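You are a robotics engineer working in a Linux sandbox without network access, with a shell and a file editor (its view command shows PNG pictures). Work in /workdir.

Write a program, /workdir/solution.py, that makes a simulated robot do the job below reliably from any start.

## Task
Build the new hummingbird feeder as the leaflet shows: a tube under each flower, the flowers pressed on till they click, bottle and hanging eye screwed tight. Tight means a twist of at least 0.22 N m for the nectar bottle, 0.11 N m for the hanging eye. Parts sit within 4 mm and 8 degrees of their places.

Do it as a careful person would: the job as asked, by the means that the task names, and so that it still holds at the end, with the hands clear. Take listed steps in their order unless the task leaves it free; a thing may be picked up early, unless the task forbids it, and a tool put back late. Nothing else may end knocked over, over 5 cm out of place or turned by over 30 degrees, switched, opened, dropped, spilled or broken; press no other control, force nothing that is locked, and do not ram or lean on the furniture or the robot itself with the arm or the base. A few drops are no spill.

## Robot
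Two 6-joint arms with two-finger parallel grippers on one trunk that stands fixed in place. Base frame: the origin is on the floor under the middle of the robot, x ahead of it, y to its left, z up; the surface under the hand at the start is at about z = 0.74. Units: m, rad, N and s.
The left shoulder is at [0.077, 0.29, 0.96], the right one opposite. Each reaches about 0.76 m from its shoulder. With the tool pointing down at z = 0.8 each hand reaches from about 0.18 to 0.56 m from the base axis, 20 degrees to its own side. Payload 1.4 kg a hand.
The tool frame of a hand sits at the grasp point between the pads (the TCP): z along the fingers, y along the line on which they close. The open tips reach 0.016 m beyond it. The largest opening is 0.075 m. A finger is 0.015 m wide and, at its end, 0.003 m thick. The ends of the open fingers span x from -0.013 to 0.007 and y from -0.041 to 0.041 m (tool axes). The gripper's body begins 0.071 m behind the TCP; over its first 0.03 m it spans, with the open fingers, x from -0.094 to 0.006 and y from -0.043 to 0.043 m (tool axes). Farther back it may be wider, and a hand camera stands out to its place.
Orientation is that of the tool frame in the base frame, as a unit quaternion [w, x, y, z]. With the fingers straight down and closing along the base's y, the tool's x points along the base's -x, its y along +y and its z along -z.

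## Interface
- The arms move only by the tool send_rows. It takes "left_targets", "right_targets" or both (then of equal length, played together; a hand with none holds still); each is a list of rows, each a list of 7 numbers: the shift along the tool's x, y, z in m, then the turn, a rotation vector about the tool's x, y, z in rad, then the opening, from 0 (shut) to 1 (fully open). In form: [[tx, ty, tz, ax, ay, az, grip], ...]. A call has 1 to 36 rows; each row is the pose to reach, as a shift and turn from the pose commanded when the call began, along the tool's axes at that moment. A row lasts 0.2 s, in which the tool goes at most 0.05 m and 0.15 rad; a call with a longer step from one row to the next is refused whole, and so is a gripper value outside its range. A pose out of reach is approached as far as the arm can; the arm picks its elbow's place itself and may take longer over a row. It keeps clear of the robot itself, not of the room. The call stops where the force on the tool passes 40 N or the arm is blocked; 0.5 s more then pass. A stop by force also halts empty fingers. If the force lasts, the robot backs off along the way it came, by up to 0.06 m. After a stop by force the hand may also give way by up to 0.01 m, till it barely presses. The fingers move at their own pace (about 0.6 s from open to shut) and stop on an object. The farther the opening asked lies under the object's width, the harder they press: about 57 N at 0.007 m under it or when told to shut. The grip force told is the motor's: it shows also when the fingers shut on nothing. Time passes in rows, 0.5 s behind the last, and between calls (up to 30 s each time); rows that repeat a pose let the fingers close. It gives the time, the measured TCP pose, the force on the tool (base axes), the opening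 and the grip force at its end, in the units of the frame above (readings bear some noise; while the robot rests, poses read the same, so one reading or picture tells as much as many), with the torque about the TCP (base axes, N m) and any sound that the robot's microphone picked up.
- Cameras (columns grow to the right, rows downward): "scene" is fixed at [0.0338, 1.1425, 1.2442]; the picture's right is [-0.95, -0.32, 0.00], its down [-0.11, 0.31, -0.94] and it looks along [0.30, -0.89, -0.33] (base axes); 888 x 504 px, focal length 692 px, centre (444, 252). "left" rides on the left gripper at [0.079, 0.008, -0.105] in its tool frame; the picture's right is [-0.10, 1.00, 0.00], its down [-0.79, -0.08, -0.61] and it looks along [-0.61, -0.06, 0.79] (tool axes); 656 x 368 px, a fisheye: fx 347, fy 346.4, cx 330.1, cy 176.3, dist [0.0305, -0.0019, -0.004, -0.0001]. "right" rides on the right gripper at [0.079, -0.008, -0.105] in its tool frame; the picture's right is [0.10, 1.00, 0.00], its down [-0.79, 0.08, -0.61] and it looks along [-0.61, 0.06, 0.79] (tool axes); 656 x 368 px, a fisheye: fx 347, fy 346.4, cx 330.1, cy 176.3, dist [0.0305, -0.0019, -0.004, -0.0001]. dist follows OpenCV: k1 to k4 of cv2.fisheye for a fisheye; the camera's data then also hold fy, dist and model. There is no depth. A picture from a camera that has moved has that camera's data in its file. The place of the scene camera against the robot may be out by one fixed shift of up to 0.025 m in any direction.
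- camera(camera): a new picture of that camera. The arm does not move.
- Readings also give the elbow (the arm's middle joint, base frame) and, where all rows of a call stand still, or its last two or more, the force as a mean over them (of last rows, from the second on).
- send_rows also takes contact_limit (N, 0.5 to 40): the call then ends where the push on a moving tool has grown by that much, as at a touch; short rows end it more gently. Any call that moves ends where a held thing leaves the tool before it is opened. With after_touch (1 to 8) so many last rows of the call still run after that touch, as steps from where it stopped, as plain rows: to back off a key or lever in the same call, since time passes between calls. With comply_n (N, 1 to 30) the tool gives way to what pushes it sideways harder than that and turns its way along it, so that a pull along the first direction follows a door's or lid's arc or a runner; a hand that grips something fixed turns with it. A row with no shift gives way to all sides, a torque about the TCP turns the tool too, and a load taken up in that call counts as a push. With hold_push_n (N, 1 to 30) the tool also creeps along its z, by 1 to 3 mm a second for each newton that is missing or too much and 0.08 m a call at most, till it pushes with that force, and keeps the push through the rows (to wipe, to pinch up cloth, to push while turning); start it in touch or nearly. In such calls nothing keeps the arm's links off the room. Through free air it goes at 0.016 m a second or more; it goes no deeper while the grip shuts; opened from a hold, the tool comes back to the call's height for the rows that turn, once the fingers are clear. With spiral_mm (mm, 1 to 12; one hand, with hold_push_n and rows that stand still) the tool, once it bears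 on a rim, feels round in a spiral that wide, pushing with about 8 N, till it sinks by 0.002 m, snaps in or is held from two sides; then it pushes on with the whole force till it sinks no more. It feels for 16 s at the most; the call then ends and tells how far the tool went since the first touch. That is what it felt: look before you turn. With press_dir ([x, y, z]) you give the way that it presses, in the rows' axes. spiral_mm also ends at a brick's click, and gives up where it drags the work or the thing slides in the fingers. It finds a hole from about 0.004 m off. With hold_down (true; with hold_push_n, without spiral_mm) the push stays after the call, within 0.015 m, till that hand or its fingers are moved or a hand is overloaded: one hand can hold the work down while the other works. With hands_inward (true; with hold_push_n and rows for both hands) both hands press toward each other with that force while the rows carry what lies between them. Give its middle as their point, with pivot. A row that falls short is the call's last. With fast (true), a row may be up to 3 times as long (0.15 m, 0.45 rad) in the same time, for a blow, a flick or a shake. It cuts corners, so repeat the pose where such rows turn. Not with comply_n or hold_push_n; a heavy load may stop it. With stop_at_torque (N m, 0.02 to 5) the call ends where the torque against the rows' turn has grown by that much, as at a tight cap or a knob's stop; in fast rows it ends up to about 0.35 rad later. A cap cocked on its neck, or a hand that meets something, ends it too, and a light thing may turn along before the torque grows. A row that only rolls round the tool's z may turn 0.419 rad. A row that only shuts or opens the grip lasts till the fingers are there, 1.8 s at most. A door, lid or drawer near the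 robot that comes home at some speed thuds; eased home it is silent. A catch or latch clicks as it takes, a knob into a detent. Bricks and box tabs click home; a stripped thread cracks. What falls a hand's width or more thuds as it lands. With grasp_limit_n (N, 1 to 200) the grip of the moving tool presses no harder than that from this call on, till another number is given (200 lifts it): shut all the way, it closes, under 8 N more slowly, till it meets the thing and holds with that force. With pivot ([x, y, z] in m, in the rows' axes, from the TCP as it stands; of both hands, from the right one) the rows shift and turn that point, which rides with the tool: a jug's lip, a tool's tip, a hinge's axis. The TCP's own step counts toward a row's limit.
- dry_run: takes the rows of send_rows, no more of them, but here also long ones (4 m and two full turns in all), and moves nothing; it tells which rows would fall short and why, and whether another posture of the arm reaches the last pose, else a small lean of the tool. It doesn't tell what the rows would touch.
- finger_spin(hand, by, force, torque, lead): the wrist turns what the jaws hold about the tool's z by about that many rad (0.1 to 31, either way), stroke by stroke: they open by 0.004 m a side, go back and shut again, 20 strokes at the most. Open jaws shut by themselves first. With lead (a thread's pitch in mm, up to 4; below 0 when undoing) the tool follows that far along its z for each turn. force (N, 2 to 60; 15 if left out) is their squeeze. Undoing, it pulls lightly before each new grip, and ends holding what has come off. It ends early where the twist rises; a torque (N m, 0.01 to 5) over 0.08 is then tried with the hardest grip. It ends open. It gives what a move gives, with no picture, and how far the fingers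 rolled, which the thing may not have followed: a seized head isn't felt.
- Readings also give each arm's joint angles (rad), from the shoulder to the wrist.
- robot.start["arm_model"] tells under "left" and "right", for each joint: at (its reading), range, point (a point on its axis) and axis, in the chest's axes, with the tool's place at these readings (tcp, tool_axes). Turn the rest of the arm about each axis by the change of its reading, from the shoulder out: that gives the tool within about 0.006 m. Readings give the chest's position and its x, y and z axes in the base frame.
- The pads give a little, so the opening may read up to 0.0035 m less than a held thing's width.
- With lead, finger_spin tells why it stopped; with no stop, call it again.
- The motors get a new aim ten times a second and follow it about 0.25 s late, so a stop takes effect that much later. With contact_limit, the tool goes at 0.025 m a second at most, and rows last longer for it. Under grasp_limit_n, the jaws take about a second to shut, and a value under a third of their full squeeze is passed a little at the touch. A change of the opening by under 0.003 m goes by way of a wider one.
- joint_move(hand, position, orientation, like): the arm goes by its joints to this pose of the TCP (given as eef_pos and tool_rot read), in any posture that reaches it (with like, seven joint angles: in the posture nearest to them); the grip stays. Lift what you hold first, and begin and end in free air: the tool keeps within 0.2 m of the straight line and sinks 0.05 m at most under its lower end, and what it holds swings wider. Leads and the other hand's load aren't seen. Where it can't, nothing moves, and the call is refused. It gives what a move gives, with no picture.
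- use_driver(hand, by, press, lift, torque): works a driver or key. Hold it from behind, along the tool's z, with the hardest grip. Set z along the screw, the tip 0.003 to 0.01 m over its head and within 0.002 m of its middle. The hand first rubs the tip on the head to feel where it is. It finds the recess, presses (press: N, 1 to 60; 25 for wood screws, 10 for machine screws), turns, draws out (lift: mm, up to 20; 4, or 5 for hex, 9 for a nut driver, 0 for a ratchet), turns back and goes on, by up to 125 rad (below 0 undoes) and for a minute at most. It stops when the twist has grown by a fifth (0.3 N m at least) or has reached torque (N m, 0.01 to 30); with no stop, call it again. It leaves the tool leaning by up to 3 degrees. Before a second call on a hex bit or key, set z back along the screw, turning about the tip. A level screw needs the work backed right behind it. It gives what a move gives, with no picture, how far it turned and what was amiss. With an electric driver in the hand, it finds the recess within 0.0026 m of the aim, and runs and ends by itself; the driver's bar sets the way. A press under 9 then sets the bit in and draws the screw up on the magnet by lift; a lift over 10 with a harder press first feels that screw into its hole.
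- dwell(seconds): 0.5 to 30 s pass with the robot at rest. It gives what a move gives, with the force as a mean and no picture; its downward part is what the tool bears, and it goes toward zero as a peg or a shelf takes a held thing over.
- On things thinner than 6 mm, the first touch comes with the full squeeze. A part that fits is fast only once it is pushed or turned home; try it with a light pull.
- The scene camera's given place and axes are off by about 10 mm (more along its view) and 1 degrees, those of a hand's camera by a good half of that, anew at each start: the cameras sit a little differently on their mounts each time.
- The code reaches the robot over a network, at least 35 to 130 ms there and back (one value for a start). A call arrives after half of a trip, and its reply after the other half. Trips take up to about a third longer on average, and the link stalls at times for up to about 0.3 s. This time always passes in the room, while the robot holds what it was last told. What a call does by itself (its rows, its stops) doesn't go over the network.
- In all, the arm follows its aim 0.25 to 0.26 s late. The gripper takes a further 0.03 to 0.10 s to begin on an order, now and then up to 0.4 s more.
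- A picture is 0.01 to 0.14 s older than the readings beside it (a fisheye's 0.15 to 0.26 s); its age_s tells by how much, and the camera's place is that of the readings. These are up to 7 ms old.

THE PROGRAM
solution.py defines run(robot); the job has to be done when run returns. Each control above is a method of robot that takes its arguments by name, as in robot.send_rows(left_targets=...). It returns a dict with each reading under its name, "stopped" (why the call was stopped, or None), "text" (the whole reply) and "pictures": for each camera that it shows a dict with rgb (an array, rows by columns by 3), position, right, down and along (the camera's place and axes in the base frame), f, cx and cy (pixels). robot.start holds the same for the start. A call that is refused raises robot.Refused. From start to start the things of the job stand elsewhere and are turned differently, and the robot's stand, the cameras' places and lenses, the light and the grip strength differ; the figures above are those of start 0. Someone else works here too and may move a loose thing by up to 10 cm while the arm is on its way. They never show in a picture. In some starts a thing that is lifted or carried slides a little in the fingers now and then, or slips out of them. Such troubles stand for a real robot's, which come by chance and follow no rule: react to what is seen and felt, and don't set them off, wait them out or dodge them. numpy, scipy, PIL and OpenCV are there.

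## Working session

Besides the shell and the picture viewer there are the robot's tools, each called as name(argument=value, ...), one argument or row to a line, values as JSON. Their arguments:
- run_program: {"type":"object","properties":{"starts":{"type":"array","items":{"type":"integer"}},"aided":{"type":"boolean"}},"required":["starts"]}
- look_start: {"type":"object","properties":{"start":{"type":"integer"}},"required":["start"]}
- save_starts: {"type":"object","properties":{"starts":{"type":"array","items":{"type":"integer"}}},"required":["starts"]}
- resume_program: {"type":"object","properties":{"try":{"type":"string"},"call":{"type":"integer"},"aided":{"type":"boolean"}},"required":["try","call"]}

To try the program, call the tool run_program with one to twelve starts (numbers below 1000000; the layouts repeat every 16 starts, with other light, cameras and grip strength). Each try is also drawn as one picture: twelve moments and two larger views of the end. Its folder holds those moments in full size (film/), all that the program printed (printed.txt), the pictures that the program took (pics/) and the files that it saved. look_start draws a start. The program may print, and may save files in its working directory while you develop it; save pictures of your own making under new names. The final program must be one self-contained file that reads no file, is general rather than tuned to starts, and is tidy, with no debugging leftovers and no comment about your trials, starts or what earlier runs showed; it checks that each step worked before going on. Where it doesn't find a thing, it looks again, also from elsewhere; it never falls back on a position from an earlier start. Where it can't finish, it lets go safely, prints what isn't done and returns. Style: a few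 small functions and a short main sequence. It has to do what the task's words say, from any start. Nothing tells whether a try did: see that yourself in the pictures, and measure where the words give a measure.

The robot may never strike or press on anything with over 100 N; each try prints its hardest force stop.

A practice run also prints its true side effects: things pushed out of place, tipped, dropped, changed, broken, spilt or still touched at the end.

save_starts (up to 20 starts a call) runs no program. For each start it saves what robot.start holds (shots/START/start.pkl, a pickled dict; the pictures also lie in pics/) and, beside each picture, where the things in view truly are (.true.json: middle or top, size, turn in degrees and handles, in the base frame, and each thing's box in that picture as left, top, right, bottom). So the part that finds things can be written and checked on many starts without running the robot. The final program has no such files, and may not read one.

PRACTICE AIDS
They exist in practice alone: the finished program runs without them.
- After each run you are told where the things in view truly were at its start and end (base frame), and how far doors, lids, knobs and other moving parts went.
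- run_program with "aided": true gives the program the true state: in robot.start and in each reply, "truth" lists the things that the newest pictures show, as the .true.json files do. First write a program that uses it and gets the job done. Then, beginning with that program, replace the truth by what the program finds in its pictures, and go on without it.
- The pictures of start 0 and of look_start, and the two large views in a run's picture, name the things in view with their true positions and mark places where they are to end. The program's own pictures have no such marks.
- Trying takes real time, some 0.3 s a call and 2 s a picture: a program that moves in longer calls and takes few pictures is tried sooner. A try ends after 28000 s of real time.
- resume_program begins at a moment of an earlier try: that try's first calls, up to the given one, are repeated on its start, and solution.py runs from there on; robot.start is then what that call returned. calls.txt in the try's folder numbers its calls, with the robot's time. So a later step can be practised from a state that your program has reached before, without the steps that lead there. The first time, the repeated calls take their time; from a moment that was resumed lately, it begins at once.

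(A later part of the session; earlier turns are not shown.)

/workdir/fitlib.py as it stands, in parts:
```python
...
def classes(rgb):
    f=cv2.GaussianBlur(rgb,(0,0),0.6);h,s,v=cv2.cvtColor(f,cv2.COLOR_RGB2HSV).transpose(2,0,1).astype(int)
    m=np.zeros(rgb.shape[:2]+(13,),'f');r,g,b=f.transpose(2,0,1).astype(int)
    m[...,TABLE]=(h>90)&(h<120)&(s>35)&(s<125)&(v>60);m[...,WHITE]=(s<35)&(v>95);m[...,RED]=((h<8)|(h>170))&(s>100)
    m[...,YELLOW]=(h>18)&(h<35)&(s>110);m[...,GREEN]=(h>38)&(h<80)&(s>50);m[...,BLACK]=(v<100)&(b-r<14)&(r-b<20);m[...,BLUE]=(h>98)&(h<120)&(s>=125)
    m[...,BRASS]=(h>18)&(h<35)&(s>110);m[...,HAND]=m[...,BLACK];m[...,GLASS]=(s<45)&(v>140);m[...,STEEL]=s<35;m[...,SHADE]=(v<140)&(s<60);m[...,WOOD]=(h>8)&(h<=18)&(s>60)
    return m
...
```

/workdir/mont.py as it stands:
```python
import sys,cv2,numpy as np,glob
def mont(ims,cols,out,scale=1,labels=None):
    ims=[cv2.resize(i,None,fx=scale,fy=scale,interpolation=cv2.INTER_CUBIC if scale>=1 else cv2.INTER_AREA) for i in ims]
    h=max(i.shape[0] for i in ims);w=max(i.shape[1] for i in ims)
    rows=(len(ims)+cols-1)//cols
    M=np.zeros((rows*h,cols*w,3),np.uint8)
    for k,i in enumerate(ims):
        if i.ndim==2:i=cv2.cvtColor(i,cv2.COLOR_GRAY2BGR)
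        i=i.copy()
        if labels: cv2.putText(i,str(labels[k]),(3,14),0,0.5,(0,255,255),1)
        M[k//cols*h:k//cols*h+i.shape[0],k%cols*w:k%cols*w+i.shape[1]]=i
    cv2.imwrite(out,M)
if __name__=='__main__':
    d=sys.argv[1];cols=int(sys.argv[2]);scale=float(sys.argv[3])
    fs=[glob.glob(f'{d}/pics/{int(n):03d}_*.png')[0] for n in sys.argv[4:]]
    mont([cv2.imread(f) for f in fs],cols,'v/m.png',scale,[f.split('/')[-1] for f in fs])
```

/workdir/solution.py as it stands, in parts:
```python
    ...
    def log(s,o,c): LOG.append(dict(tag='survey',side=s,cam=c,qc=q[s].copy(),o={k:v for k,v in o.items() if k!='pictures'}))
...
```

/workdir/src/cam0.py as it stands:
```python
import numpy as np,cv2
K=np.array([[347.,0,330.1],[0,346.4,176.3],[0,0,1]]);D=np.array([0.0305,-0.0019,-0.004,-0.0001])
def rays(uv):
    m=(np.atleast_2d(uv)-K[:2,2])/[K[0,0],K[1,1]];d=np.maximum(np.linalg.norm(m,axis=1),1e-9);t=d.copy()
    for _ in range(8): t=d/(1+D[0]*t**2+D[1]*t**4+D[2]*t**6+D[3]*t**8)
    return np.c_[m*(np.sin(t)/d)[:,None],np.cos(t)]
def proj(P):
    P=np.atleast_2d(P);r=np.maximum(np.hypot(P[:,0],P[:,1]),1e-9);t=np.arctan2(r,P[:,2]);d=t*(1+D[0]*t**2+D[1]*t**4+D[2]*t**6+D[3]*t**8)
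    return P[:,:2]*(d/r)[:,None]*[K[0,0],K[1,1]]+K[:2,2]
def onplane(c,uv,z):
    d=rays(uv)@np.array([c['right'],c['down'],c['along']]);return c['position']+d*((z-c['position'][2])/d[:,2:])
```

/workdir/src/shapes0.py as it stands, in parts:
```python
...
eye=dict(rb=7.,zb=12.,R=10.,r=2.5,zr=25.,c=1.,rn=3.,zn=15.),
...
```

View /workdir/v/m.png

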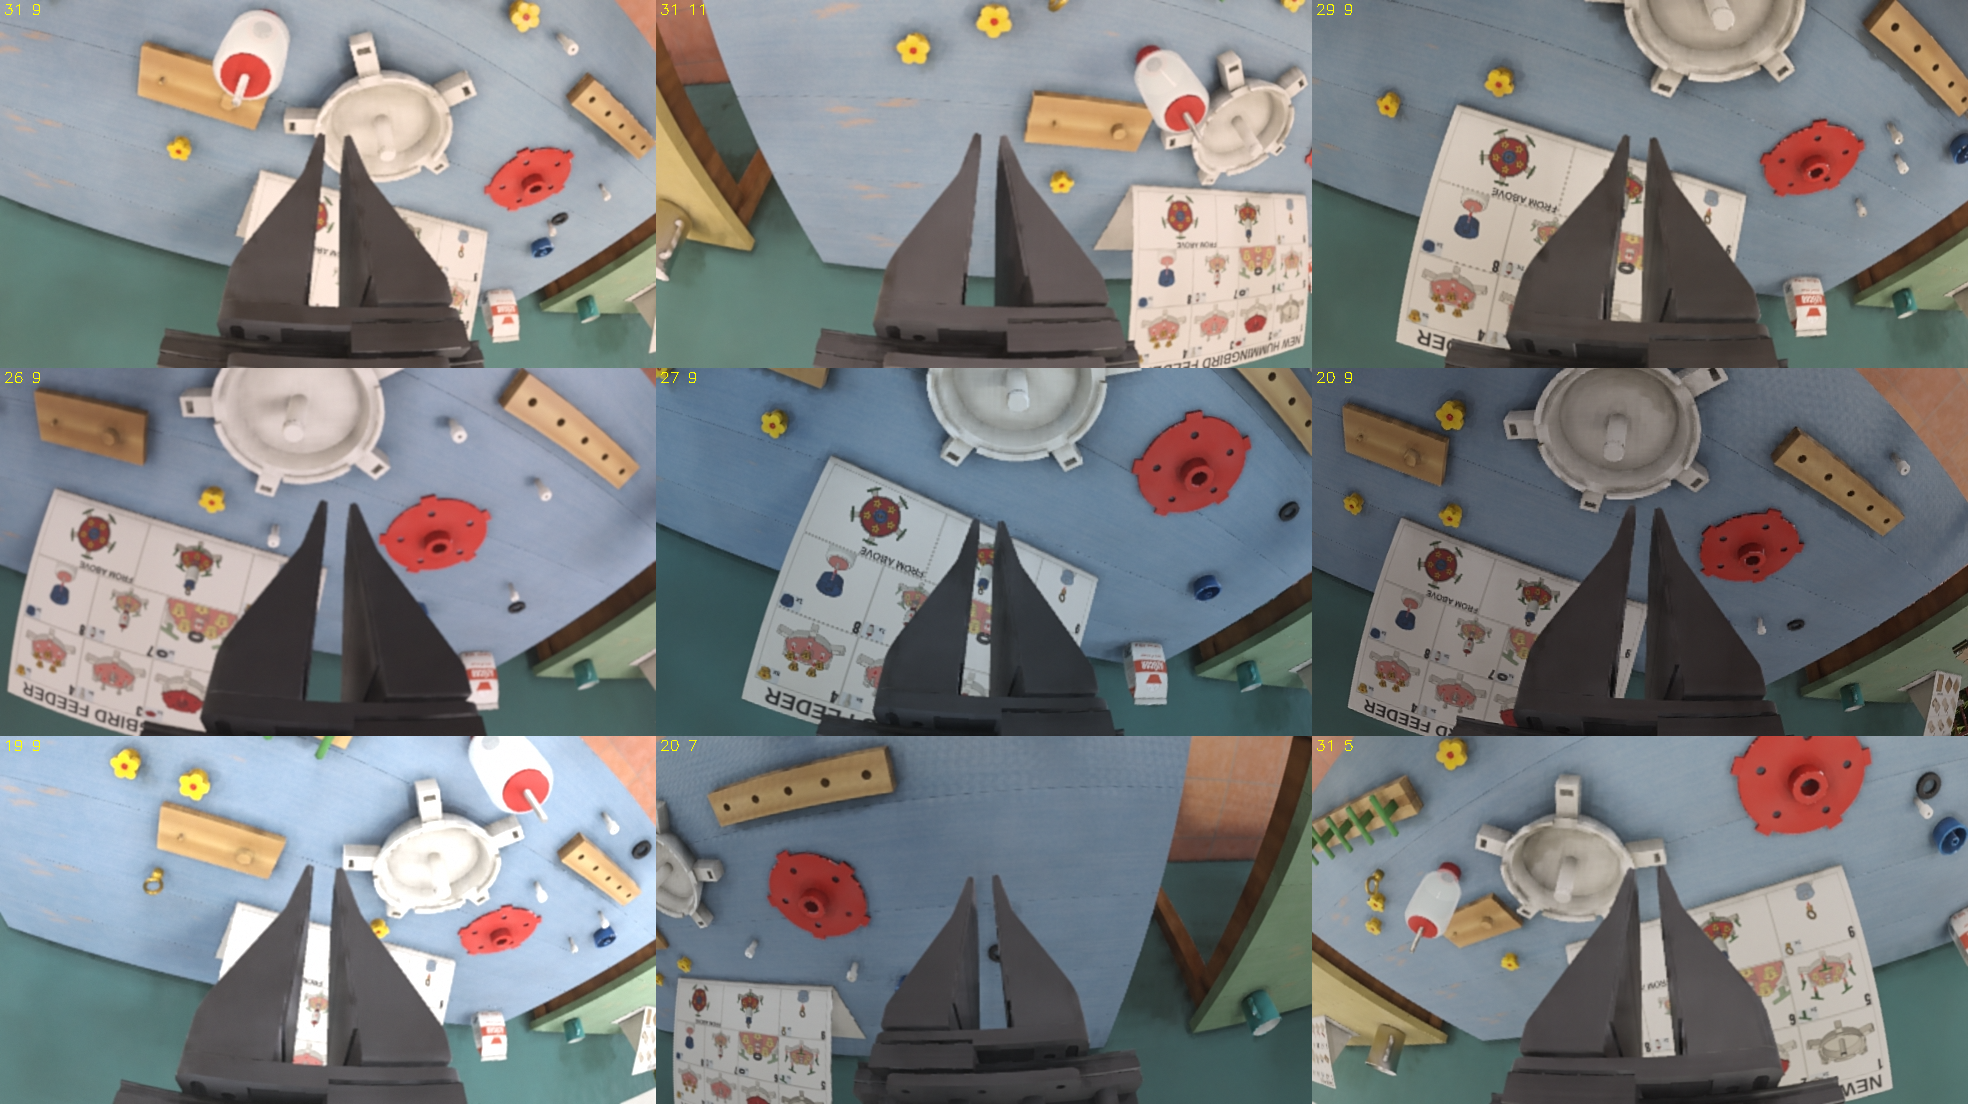

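```bash
cd /workdir; mkdir -p lib; python3 -c "
import pickle
for k,v in pickle.load(open('par.pkl','rb')).items(): print(k,{a:round(float(b),2) for a,b in v.items()})"
cat > lib/p1_base.py <<'E'
"""Builds the hummingbird feeder with two arms, guided by the hand cameras."""
from collections import namedtuple
from itertools import product

import cv2
import numpy as np
from numpy import pi
from numpy.linalg import inv, norm
from scipy.spatial.transform import Rotation

cv2.setNumThreads(1)

# ---------------------------------------------------------------- geometry

TABLE_Z = 0.74
MM = 0.001


def rot(vector):
    return cv2.Rodrigues(np.array(vector, float))[0]


def rotvec(R):
    return Rotation.from_matrix(R[..., :3, :3]).as_rotvec()


def pose(position=(0, 0, 0), R=np.eye(3)):
    T = np.eye(4)
    T[:3, :3], T[:3, 3] = R, position
    return T


def at(x=0.0, y=0.0, z=0.0):
    return pose((x, y, z))


def turn(x=0.0, y=0.0, z=0.0):
    return pose(R=rot((x, y, z)))


def apply(T, points):
    """Points (n, 3) through one pose or a stack of poses."""
    return np.asarray(points) @ np.swapaxes(T[..., :3, :3], -1, -2) + T[..., None, :3, 3]


def unit(v):
    return v / np.maximum(norm(v, axis=-1, keepdims=True), 1e-12)


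def skew(v):
    return np.cross(np.eye(3), np.asarray(v)[..., None, :])


def wrap(angle, period=2 * pi):
    return (angle + period / 2) % period - period / 2


def heading(T):
    """The turn of a pose about the vertical."""
    return np.arctan2(T[1, 0] - T[0, 1], T[0, 0] + T[1, 1])


def lean(T):
    return np.arccos(np.clip(T[2, 2], -1, 1))


# ---------------------------------------------------------------- kinematics

SHOULDER = {'left': np.array([0.06, 0.3, 0.96]), 'right': np.array([0.06, -0.3, 0.96])}
AXES = np.array([[0, 0, 1], [0, 1, 0], [0, 1, 0], [0, 1, 0], [0, 0, -1], [1, 0, 0]], float)
LINKS = np.array([[0.02, 0, 0], [0, 0, 0.264], [0.245, 0, 0.06], [0.074, 0, 0], [0, 0, 0], [0.1663, 0, -0.044]])
Q_LOW = np.array([-2.58, -1.536, 0.035, -1.536, -1.536, -2.059])
Q_HIGH = np.array([2.58, 2.059, 3.054, 1.536, 1.536, 2.059])
FLANGE = rot((0, pi / 2, 0))
DOWN = turn(y=pi)


def chain(side, q):
    """The tool's pose, and a point and the direction of each joint's axis."""
    p, R, points, axes = SHOULDER[side], np.eye(3), [], []
    for axis, angle, link in zip(AXES, q - np.array([0, 0, pi / 2, 0, 0, 0]), LINKS):
        points.append(p)
        axes.append(R @ axis)
        R = R @ rot(axis * angle)
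        p = p + R @ link
    return pose(p, R @ FLANGE), np.array(points), np.array(axes)


def forward(side, q):
    return chain(side, q)[0]


def jacobian(side, q, point):
    """Shift of a point that rides with the tool, and the tool's turn, for each joint."""
    _, points, axes = chain(side, q)
    return np.vstack([np.cross(axes, point - points).T, axes.T])


def inverse(side, T):
    """Joint angles for one tool pose or a stack; NaN where it is too far."""
    R = T[..., :3, :3] @ FLANGE.T
    x, y, z = np.moveaxis(T[..., :3, 3] - R @ LINKS[5] - SHOULDER[side], -1, 0)
    swing = np.arctan2(y, x)
    c, s = np.cos(swing)[..., None], np.sin(swing)[..., None]
    ahead, aside = c * R[..., 0, :] + s * R[..., 1, :], c * R[..., 1, :] - s * R[..., 0, :]
    pitch = np.arctan2(-R[..., 2, 0], ahead[..., 0])
    r = np.hypot(x, y) - LINKS[0, 0] - LINKS[3, 0] * np.cos(pitch)
    z = z + LINKS[3, 0] * np.sin(pitch)
    upper, fore = norm(LINKS[1:3], axis=1)
    bend = (r * r + z * z - upper ** 2 - fore ** 2) / (2 * upper * fore)
    bend = np.arccos(np.where(abs(bend) <= 1, bend, np.nan))
    shoulder = np.arctan2(r, z) - np.arctan2(fore * np.sin(bend), upper + fore * np.cos(bend))
    elbow = bend + np.arctan2(LINKS[2, 2], LINKS[2, 0])
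    return np.stack([swing, shoulder, elbow, pitch - shoulder - elbow + pi / 2,
                     -np.arcsin(np.clip(aside[..., 0], -1, 1)), np.arctan2(-aside[..., 2], aside[..., 1])], -1)


def slack(q):
    """How far the joints are from their nearest limit."""
    return np.nan_to_num(np.minimum(q - Q_LOW, Q_HIGH - q).min(-1), nan=-1.0)


def read_joints(reply, side):
    """The joint readings, sharpened by the less noisy reading of the tool's pose."""
    q = np.array(reply[side + '_joint angles'], float)[[0, 1, 3, 4, 5, 6]] - [0, 0, 0, 0, pi / 2, 0]
    if side == 'left':
        q[[0, 4, 5]] *= -1
    T = forward(side, q)
    R = Rotation.from_quat(np.roll(reply[side + '_tool_rot'], -1)).as_matrix()
    error = np.r_[reply[side + '_eef_pos'] - T[:3, 3], rotvec(R @ T[:3, :3].T)]
    weight = np.repeat([7.0, 0.6], 3)
    J = jacobian(side, q, T[:3, 3]) * weight[:, None]
    return q + np.linalg.solve(J.T @ J + np.eye(6), J.T @ (error * weight))
E
cat > lib/p2_shapes.py <<'E'
# ---------------------------------------------------------------- shapes (drawn in mm)

TABLE, WHITE, RED, YELLOW, GREEN, BLACK, BLUE, BRASS, WOOD, GREY, GLASS, STEEL, SHADE, HIDDEN = range(14)
FIVE = [turn(z=k * 2 * pi / 5) for k in range(5)]


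def arc(r, start=0.0, end=2 * pi, n=24):
    a = np.linspace(start, end, n, endpoint=abs(end - start) < 2 * pi)
    return np.c_[np.cos(a), np.sin(a)] * np.reshape(r, (-1, 1))


def rect(x0, x1, half):
    return np.array([[x0, -half], [x1, -half], [x1, half], [x0, half]], float)


def loft(colours, levels, T=np.eye(4)):
    """A surface through (outline, height) levels, with one colour or one for each band."""
    rings = np.array([np.c_[outline, np.full(len(outline), z)] for outline, z in levels])
    return np.broadcast_to(colours, len(levels) - 1), apply(T, rings)


def lathe(colours, profile, T=np.eye(4), n=24):
    return loft(colours, [(arc(r, n=n), z) for r, z in profile], T)


def slab(colour, outline, bottom, top, T=np.eye(4), hole=None):
    """A prism, with a dark hole in its top if one is given."""
    middle = outline * 0 + (outline if hole is None else hole).mean(0)
    levels = [(middle, bottom), (outline, bottom), (outline, top)]
    if hole is None:
        return loft(colour, levels + [(middle, top)], T)
    return loft([colour] * 3 + [SHADE], levels + [(hole, top), (middle, top)], T)


def basin_pieces():
    lip = np.vstack([arc(77.5, 0.16, 1.097, 8), arc(73.5, 1.097, 0.16, 8)])
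    return [lathe([SHADE, SHADE, WHITE, WHITE, WHITE, WHITE],
                  [(0, 0), (60, 0), (72.6, 13), (78, 27), (65.8, 27), (60, 5), (0, 5)], n=50),
            slab(WHITE, arc(9), 0, 64.5),
            *[slab(WHITE, rect(68, 112.7, 10.9), 0, 20.5, T, rect(100.4, 107.3, 6.5)) for T in FIVE],
            *[slab(WHITE, lip, 27, 34, T) for T in FIVE]]


def cover_pieces():
    edge = np.array([[30], [45], [58]]) * [np.cos(pi / 5), -np.sin(pi / 5)]
    half = np.vstack([[[15, -1]], arc(15, -pi / 5, 0, 1), edge, arc(71.4, -pi / 5, -0.136, 5), [[79.3, -9.7]]])
    sector = np.vstack([half, [[79.3, 0]], half[::-1] * [1, -1]])
    hole = unit(sector - [50, 0]) * 5 + [50, 0]
    return [slab(RED, sector, 0, 3.9, T, hole) for T in FIVE] + [slab(RED, arc(18.8), 0, 21, hole=arc(10.5))]


def flower_pieces():
    a = wrap(np.arange(40) * pi / 20, 2 * pi / 5)
    petals = arc(9.5 * np.cos(a) + np.sqrt(6.3 ** 2 - (9.5 * np.sin(a)) ** 2), n=40)
    rings = [(arc(r, n=40), z) for r, z in ((0, 0), (7.5, 0), (11, 0), (11, 14))]
    return [loft([SHADE] + [YELLOW] * 5 + [RED],
                 rings + [(petals, 14), (petals, 18), (arc(4, n=40), 19), (petals * 0, 20)])]


def finger_pieces(sign):
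    levels = [(-60, -90, 2, 25.74), (-47.88, -69.91, 1.8, 22.76), (-11.38, -29.31, 0.85, 7.58),
              (1.96, -17.19, 0.06, 5.18), (15.59, -5.05, 0.07, 2.77), (15.59, 6, 1, 1)]
    return [loft(GREY, [(np.array([[back, inner], [6, inner], [6, outer], [back, inner + 1]])[::sign] * [1, sign], z)
                        for z, back, inner, outer in levels])]


PIECES = {
    'basin': basin_pieces(),
    'cover': cover_pieces(),
    'flower': flower_pieces(),
    'tube': [lathe(WHITE, [(0, 0), (2.8, 0), (4.45, 1.8), (4.45, 20), (7.15, 20.5), (7.15, 31.5), (0, 31.7)], n=20)],
    'perch': [slab(GREEN, rect(-2.5, 2.5, 6.15), 0, 36),
              slab(GREEN, arc(3.85, n=16), -28, 28, at(z=38) @ turn(x=pi / 2))],
    'ring': [lathe(BLACK, [(14, 0), (17.9, 0), (17.9, 6.3), (10.25, 6.3), (10.25, 0), (14, 0)])],
    'bottle': [lathe([RED] * 3 + [GLASS] * 4 + [RED] * 2 + [STEEL] * 2,
                     [(0, 0), (15, 0), (15, 13), (14, 13), (27, 32), (27, 92), (20, 100), (19, 100), (19, 103),
                      (3, 103), (3, 140), (0, 140)])],
    'moat': [lathe(BLUE, [(0, 0), (22.1, 0), (25.8, 23.4), (22.3, 23.4), (19, 3), (6.9, 3), (6.9, 26.5), (0, 26.5)])],
    'eye': [lathe(BRASS, [(0, 0), (7, 0), (7, 12), (3, 15), (0, 15)], n=16),
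            lathe(BRASS, np.vstack([arc(2.5, n=10), arc(2.5, n=10)[:2]]) + [10, 0], at(z=25) @ turn(x=pi / 2))],
    'tube rack': [slab(WOOD, rect(-20, 20, 100), 0, 16)],
    'perch rack': [slab(WOOD, rect(-20, 20, 110), 0, 16)],
    'board': [slab(WOOD, rect(-25, 25, 60), 0, 8)],
    'finger': finger_pieces(1),
    'thumb': finger_pieces(-1),
    'palm': [slab(HIDDEN, rect(-94, 9, 70), -100, -56)],
}


class Mesh:
    """Quads with colours, and the edges between them."""

    def __init__(self, pieces):
        corners, quads, colours, edges = [], [], [], []
        for colour, rings in pieces:
            levels, n = rings.shape[:2]
            a = sum(map(len, corners)) + np.arange(levels * n).reshape(-1, n)
            f = sum(map(len, quads)) + np.arange((levels - 1) * n).reshape(-1, n)
            b = np.roll(a, -1, 1)
            corners.append(rings.reshape(-1, 3) * MM)
            quads.append(np.stack([a[:-1], b[:-1], b[1:], a[1:]], -1).reshape(-1, 4))
            colours.append(np.repeat(colour, n))
            edges.append(np.stack([a[1:-1], b[1:-1], f[:-1], f[1:]], -1).reshape(-1, 4))
            edges.append(np.stack([a[:-1], a[1:], np.roll(f, 1, 1), f], -1).reshape(-1, 4))
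        self.corners, self.quads, self.colours, self.edges = map(np.concatenate, (corners, quads, colours, edges))
        q = self.corners[self.quads]
        self.normals, self.centres = np.cross(q[:, 2] - q[:, 0], q[:, 3] - q[:, 1]), q.mean(1)
        self.middle = (self.corners.min(0) + self.corners.max(0)) / 2 * [0, 0, 1]
        self.radius = norm(self.corners - self.middle, axis=1).max()

    def facing(self, T):
        """Which quads face a camera that sees the mesh at pose T."""
        return ((self.centres + T[:3, 3] @ T[:3, :3]) * self.normals).sum(1) < -1e-15

    def cast(self, T, rays):
        """Depth and colour where the camera's rays meet the mesh."""
        depth, colour = np.full(len(rays), np.inf), np.zeros(len(rays))
        V = apply(T, self.corners)
        axis = unit(V.mean(0))
        near, front = np.flatnonzero(rays @ axis >= (unit(V) @ axis).min()), self.facing(T)
        if len(near) and front.any():
            a, b, c = V[np.vstack([self.quads[front][:, :3], self.quads[front][:, [0, 2, 3]]])].transpose(1, 0, 2)
            sides = np.cross([b, c, a], [c, a, b])
            volume = (a * sides[0]).sum(1)
            real = volume < -1e-15
            u, v, w = rays[near].astype('f') @ (sides[:, real] / volume[real, None]).astype('f').transpose(0, 2, 1)
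            nearness = (u + v + w) * (np.minimum(np.minimum(u, v), w) >= -1e-3)
            depth[near] = 1 / np.maximum(nearness.max(1), 1e-9)
            colour[near] = np.tile(self.colours[front], 2)[real][nearness.argmax(1)]
        return depth, colour

    def contour(self, T):
        """Evenly spread points on silhouettes and colour borders, and the edges' directions there."""
        front, (i, j, f, g) = self.facing(T), self.edges.T
        chosen = (front[f] != front[g]) | (front[f] & (self.colours[f] != self.colours[g]))
        a, b = self.corners[i[chosen]], self.corners[j[chosen]]
        ends = np.r_[0, np.cumsum(np.minimum(norm(project(apply(T, a)) - project(apply(T, b)), axis=1), 300))]
        step = np.clip(np.sqrt(ends[-1]) / 7, 2, 8)
        where = np.interp(np.arange(step / 2, ends[-1], step), ends, np.arange(len(ends)))
        a, b = a[where.astype(int)], b[where.astype(int)]
        return a + (b - a) * (where % 1)[:, None], unit(b - a)


MESH = {kind: Mesh(pieces) for kind, pieces in PIECES.items()}
E
cat > lib/p3_camera.py <<'E'
# ---------------------------------------------------------------- pictures

SIZE, CENTRE, FOCAL = np.array([656, 368]), np.array([330.1, 176.3]), np.array([347.0, 346.4])
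FISHEYE = np.poly1d([-0.0001, -0.004, -0.0019, 0.0305, 1])
MOUNT = {side: at(0.0795, 0.008 * sign, -0.1055) @ turn(z=0.098 * sign) @ turn(y=-0.6585) @ turn(z=pi / 2)
         for side, sign in (('left', 1), ('right', -1))}

# Colours relative to the table's: mean (redness, blueness, brightness) and the lower triangle of the spread.
PALETTE = [
#PALETTE
]
SHADES_LOW, SHADES_STEP, SHADES = np.array([-2.8, -3.6, -2.2]), np.array([0.1, 0.1, 0.12]), (62, 62, 28)
Contour = namedtuple('Contour', 'points normals inside outside')
Match = namedtuple('Match', 'twist weight pull quality')


def project(points):
    r = np.maximum(np.hypot(points[..., 0], points[..., 1]), 1e-9)
    angle = np.minimum(np.arctan2(r, points[..., 2]), 1.6)
    return points[..., :2] * (angle * FISHEYE(angle ** 2) / r)[..., None] * FOCAL + CENTRE


def pixel_rays(pixels):
    m = (pixels - CENTRE) / FOCAL
    angle = r = norm(m, axis=-1, keepdims=True)
    for _ in range(4):
        angle = r / FISHEYE(angle ** 2)
    return np.concatenate([unit(m) * np.sin(angle), np.cos(angle)], -1)


def in_frame(pixels, border=4):
    return ((pixels > border) & (pixels < SIZE - 1 - border)).all(-1)


def colour_densities():
    """How likely each shade is under each colour."""
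    shades = np.indices(SHADES).reshape(3, -1).T * SHADES_STEP + SHADES_LOW
    density = np.zeros((HIDDEN + 1, len(shades)), 'f')
    for colour, mean, triangle in PALETTE:
        spread = np.zeros((3, 3))
        spread[np.tril_indices(3)] = triangle
        distance = (((shades - mean) @ inv(spread).T) ** 2).sum(1)
        density[colour] += (1 + distance / 12) ** -7.5 / spread.diagonal().prod()
    return density


DENSITY = colour_densities()


def relative_shades(rgb):
    """Redness, blueness and brightness of each pixel against the table around it."""
    light = np.log(cv2.GaussianBlur(rgb, (0, 0), 0.6) + 8)
    small = cv2.resize(light, None, fx=1 / 8, fy=1 / 8, interpolation=cv2.INTER_NEAREST)
    red, green, blue = small.transpose(2, 0, 1)
    table = (blue - red > 0.085) & (blue - red < 0.6) & (blue > green + 0.02) & (green > np.percentile(green, 75) - 0.4)
    weighted = np.dstack([small, np.ones_like(red)]) * (table[..., None] + np.float32(1e-4))
    around = cv2.GaussianBlur(weighted, (0, 0), 8) + 0.3 * weighted.mean((0, 1))
    red, green, blue = cv2.split(light - cv2.resize(around[..., :3] / around[..., 3:], tuple(SIZE)))
    return np.arcsinh((red - green) / 0.15), np.arcsinh((blue - green) / 0.15), np.maximum(np.maximum(red, green), blue)


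class Picture:
    """A hand camera's picture, with the means to find outlines of known colours in it."""

    def __init__(self, rgb):
        self.rgb = np.asarray(rgb, 'f')
        cells = [((plane - low) / step + 0.5).astype(int)
                 for plane, low, step in zip(relative_shades(self.rgb), SHADES_LOW, SHADES_STEP)]
        self.shade = np.ravel_multi_index(cells, SHADES, mode='clip')

    def belief(self, pixels, colour, rival):
        """How surely the pixels have the colour rather than the rival's or the table's."""
        x, y = np.moveaxis(np.clip(pixels + 0.5, 0, SIZE - 1).astype(int), -1, 0)
        shade = self.shade[y, x]
        own = DENSITY[colour, shade]
        return own / (own + DENSITY[rival, shade] + 0.3 * DENSITY[TABLE, shade] + 0.03)

    def mask(self, *colours):
        own = DENSITY[list(colours)].max(0)
        return ((own > 0.3 * DENSITY.max(0)) & (own > DENSITY[TABLE] + 0.03))[self.shade].astype(np.uint8)

    def edge_offsets(self, pixels, contour, reach):
        """How far along its normal the true edge lies from each pixel, and whether one was found."""
        normals = contour.normals[:, None]
        steps = np.arange(-reach - 3, reach + 4)
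        belief = self.belief(pixels[:, None] + normals * steps[:, None], contour.inside[:, None], contour.outside[:, None])
        drop = np.lib.stride_tricks.sliding_window_view(belief, 7, 1) @ [0.25, 0.4, 0.35, 0, -0.35, -0.4, -0.25]
        offsets = steps[3 + (drop - 0.03 * abs(steps[3:-3])).argmax(1)].astype(float)
        fine = np.arange(-2.5, 2.6, 0.5)
        for _ in range(2):
            where = (pixels[:, None] + normals * (offsets[:, None] + fine)[..., None]).astype('f')
            strip = cv2.remap(self.rgb, where, None, cv2.INTER_LINEAR, borderMode=cv2.BORDER_REPLICATE)
            change = strip[:, -3:].mean(1) - strip[:, :3].mean(1)
            slope = np.maximum((np.diff(strip, axis=1) * change[:, None]).sum(2), 0) ** 2 + 1e-9
            offsets += slope @ (fine[1:] - 0.25) / slope.sum(1)
        return offsets, (drop.max(1) > 0.35) & (norm(change, axis=1) > 10)

    def seek(self, pixels, flow, contour, root):
        """The twist, among many drawn from the expected spread, that lays the contour best on its colours."""
        some = slice(None, None, len(pixels) // 60 + 1)
        pixels, flow, (_, normals, inside, outside) = pixels[some], flow[some] @ root, (a[some] for a in contour)
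        spread = np.sqrt((flow ** 2).sum((1, 2)).mean())
        draws = np.random.default_rng(0).normal(size=(int(np.clip(8 * spread ** 2, 60, 900)), 6))
        best, draws[0] = np.zeros(6), 0
        for tries in (draws * 1.3, draws[:150] * 0.4, draws[:100] * 0.15):
            tries = tries + best
            moved = pixels + (flow @ tries.T).transpose(2, 0, 1)
            score = self.belief(moved - 2 * normals, inside, outside) - self.belief(moved + 2 * normals, inside, outside)
            best = tries[(score.mean(1) - 0.004 * (tries ** 2).sum(1)).argmax()]
        return root @ best

    def match(self, contour, T, camera, covariance):
        """Fit the contour of a body at pose T to the picture; twists are about the base's origin."""
        points, view = apply(T, contour.points), inv(camera)
        pixels = project(apply(view, points))
        flow = np.stack([project(apply(view, points + d)) - pixels for d in np.eye(3) * 1e-6], -1) / 1e-6
        flow = np.concatenate([flow, -flow @ skew(points)], -1)
        J = np.c_[(flow * contour.normals[..., None]).sum(1), contour.normals, np.ones(len(points))]
        values, vectors = np.linalg.eigh(covariance)
        twist = self.seek(pixels, flow, contour, vectors * np.sqrt(np.maximum(values, 0)))
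        for reach, sigma in ((5, 2.0), (3, 1.0), (2, 0.6)):
            offsets, found = self.edge_offsets(pixels + flow @ twist, contour, reach)
            weights = found / (sigma ** 2 + offsets ** 2) / (1.5 + len(points) / 100)
            H, g = J.T @ (J * weights[:, None]), J.T @ (weights * (offsets + J[:, :6] @ twist))
            common = H[:6, 6:] @ inv(H[6:, 6:] + np.diag([1 / 0.2 ** 2, 1 / 0.2 ** 2, 1 / 0.25 ** 2]))
            weight, pull = H[:6, :6] - common @ H[6:, :6], g[:6] - common @ g[6:]
            twist = covariance @ np.linalg.solve(np.eye(6) + weight @ covariance, pull)
        return Match(twist, weight, pull, np.mean(found * np.exp(-(offsets / 1.5) ** 2)))


def cast(scene, pixels):
    """Index of the nearest (mesh, pose) under each pixel, its depth and its colour."""
    rays = pixel_rays(pixels)
    hits = np.array([mesh.cast(T, rays) for mesh, T in scene])
    nearest = hits[:, 0].argmin(0)
    depth, colour = hits[nearest, :, np.arange(len(rays))].T
    return np.where(depth < 9, nearest, -1), depth, np.where(depth < 9, colour, TABLE).astype(int)


def contours(wanted, others=()):
    """The visible contour of each wanted (mesh, pose in the camera), in the mesh's frame."""
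    samples = []
    for k, (mesh, T) in enumerate(wanted):
        points, along = mesh.contour(T)
        keep = in_frame(project(apply(T, points)))
        samples.append((np.full(keep.sum(), k), points[keep], apply(T, points[keep]), along[keep] @ T[:3, :3].T))
    owner, points, seen, along = map(np.concatenate, zip(*samples))
    pixels, distance = project(seen), norm(seen, axis=1)
    normals = unit(project(seen + along * 1e-5) - pixels)[:, ::-1] * [1, -1]
    probes = np.vstack([pixels + normals * step for step in (-2, -0.3, 0.3, 2)])
    body, depth, colour = (a.reshape(4, -1) for a in cast([*wanted, *others], probes))
    own = (body[1:3] == owner) & (abs(depth[1:3] - distance) < 0.008) & (colour[1:3] < SHADE)
    flip = own[1] & ~own[0]
    normals[flip], colour[:, flip] = -normals[flip], colour[::-1, flip]
    good = (own.any(0) & (colour[0] == colour[1]) & (colour[2] == colour[3]) & (colour[1] != colour[2])
            & (colour[2] != HIDDEN) & (depth[1:3].min(0) > distance - 0.008))
    return [Contour(*(a[good & (owner == k)] for a in (points, normals, colour[0], colour[3])))
            for k in range(len(wanted))]
E
cat > load.py <<'E'
import os;os.environ['OPENBLAS_NUM_THREADS']='1'
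import glob,pickle,json,time,sys
from mont import mont
def source(upto=9):
    out=[]
    for f in sorted(glob.glob('/workdir/lib/p*.py')):
        if int(os.path.basename(f)[1])<=upto: out.append((f,open(f).read().replace('#PALETTE\n',open('/workdir/lib/palette.txt').read().replace('\n',' ')+'\n')))
    return out
def load(g,upto=9):
    for f,s in source(upto): exec(compile(s,f,'exec'),g)
    g['np'].set_printoptions(precision=2,suppress=True,linewidth=200)
E
touch lib/palette.txt
cat > pal0.py <<'E'
from load import *
import fitlib
load(globals(),3)
N='TABLE WHITE RED YELLOW GREEN BLACK BLUE BRASS WOOD GREY GLASS STEEL SHADE'.split()
X={}
for s in (18,22,21,25):
  for l in pickle.load(open(f'runs/007_start{s}/log.pkl','rb')):
    rgb=l['cam']['rgb'];F=np.dstack(relative_shades(rgb.astype('f')));C=fitlib.classes(rgb)
    p=fitlib.onplane(l['cam'],np.indices((368,656))[::-1].reshape(2,-1).T,0.74).reshape(368,656,3);on=(p[...,0]>0.3)&(p[...,0]<0.6)&(abs(p[...,1])<0.5)
    for c in range(13): X.setdefault(c,[]).append(F[(cv2.erode(C[...,c],np.ones((3,3)))>0)&on][::7])
with open('lib/palette.txt','w') as f:
    for c in range(13):
        x=np.vstack(X[c]).astype(float);L=np.linalg.cholesky(np.cov(x.T)+np.diag([.1,.1,.1])**2)
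        f.write('    (%s, %s, %s),\n'%(N[c],tuple(x.mean(0).round(2).tolist()),tuple(L[np.tril_indices(3)].round(2).tolist())))
E
python3 pal0.py; cat lib/palette.txt
```

```text
finger {'xf': 6.0, 'z0': 15.59, 'z1': 1.96, 'z2': -11.38, 'z3': -47.88, 'z4': -60.0, 'o0': 2.77, 'o1': 5.18, 'o2': 7.58, 'o3': 22.76, 'o4': 25.74, 'b0': -5.05, 'b1': -17.19, 'b2': -29.31, 'b3': -69.91, 'i0': 0.07, 'i1': 0.06, 'i2': 0.85, 'i3': 1.8}
tube {'rs': 4.47, 'rh': 7.18, 'zh': 19.73, 'top': 31.58, 'c': 0.79, 'cs': 2.15, 'ch': 1.79, 'rb': 1.66}
ring {'ro': 18.04, 'ri': 10.24, 'h': 6.0, 'c': 0.1}
moat {'r0': 22.06, 'r1': 25.74, 'h': 23.43, 'ri': 22.29, 'ro': 6.91, 'rb': 3.66, 'ht': 26.31}
flower {'rs': 11.0, 'zp': 14.0, 'zt': 18.0, 'd': 9.5, 'rp': 6.3, 'rc': 4.0, 'zc': 19.3, 'c': 1.0}
perch {'r': 3.79, 'l': 28.1, 't': 2.54, 'w': 6.13, 'z': 36.51, 'c': 1.17}
cover {'r': 71.37, 't': 3.58, 'rt': 79.26, 'wt': 9.72, 'rh': 18.78, 'h': 20.47, 'ri': 10.41, 'd': 50.15, 'ro': 4.93}
basin {'r0': 46.01, 'r1': 72.57, 'z1': 12.96, 'r2': 77.96, 'z2': 26.97, 'z3': 33.76, 'a1': 112.7, 'aw': 10.93, 'za0': -0.14, 'za': 20.51, 's0': 100.41, 's1': 107.34, 'sw': 6.51, 'gap': 0.16, 'rp': 8.99, 'zp': 63.55, 'rl': 78.02, 'ri': 75.11, 'rw': 65.8}
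bottle {'rc': 15.0, 'zc': 13.0, 'rn': 14.0, 'rb': 27.0, 'z1': 32.0, 'z2': 92.0, 'rt': 20.0, 'z3': 100.0, 'rd': 19.0, 'z4': 103.0, 'rr': 3.0, 'z5': 140.0}
eye {'rb': 7.0, 'zb': 12.0, 'R': 10.0, 'r': 2.5, 'zr': 25.0, 'c': 1.0, 'rn': 3.0, 'zn': 15.0}
finger2 {'xf': 6.0, 'z0': 15.59, 'z1': 1.96, 'z2': -11.38, 'z3': -47.88, 'z4': -60.0, 'o0': 2.77, 'o1': 5.18, 'o2': 7.58, 'o3': 22.76, 'o4': 25.74, 'b0': -5.05, 'b1': -17.19, 'b2': -29.31, 'b3': -69.91, 'i0': 0.07, 'i1': 0.06, 'i2': 0.85, 'i3': 1.8}
    (TABLE, (-0.01, 0.02, -0.0), (0.13, -0.03, 0.12, 0.01, -0.03, 0.14)),
    (WHITE, (0.85, -0.75, 0.29), (0.14, -0.1, 0.21, 0.08, -0.14, 0.21)),
    (RED, (2.67, -1.02, 0.33), (0.13, -0.05, 0.17, -0.01, -0.06, 0.18)),
    (YELLOW, (1.39, -2.59, 0.37), (0.16, 0.05, 0.32, -0.08, -0.07, 0.2)),
    (GREEN, (-1.15, -2.02, -0.17), (0.26, 0.04, 0.16, -0.08, 0.08, 0.21)),
    (BLACK, (0.77, -0.46, -0.53), (0.22, 0.01, 0.27, 0.06, -0.05, 0.26)),
    (BLUE, (-1.42, 1.44, -0.47), (0.23, -0.08, 0.19, -0.04, -0.17, 0.22)),
    (BRASS, (1.39, -2.59, 0.37), (0.16, 0.05, 0.32, -0.08, -0.07, 0.2)),
    (WOOD, (1.52, -1.77, 0.27), (0.14, -0.07, 0.14, -0.03, -0.0, 0.21)),
    (GREY, (0.77, -0.46, -0.53), (0.22, 0.01, 0.27, 0.06, -0.05, 0.26)),
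    (GLASS, (0.84, -0.78, 0.38), (0.17, -0.11, 0.15, 0.05, -0.01, 0.14)),
    (STEEL, (0.83, -0.63, -0.07), (0.15, -0.13, 0.23, 0.15, -0.25, 0.37)),
    (SHADE, (0.71, -0.43, -0.43), (0.25, -0.15, 0.23, 0.0, -0.08, 0.3)),
```

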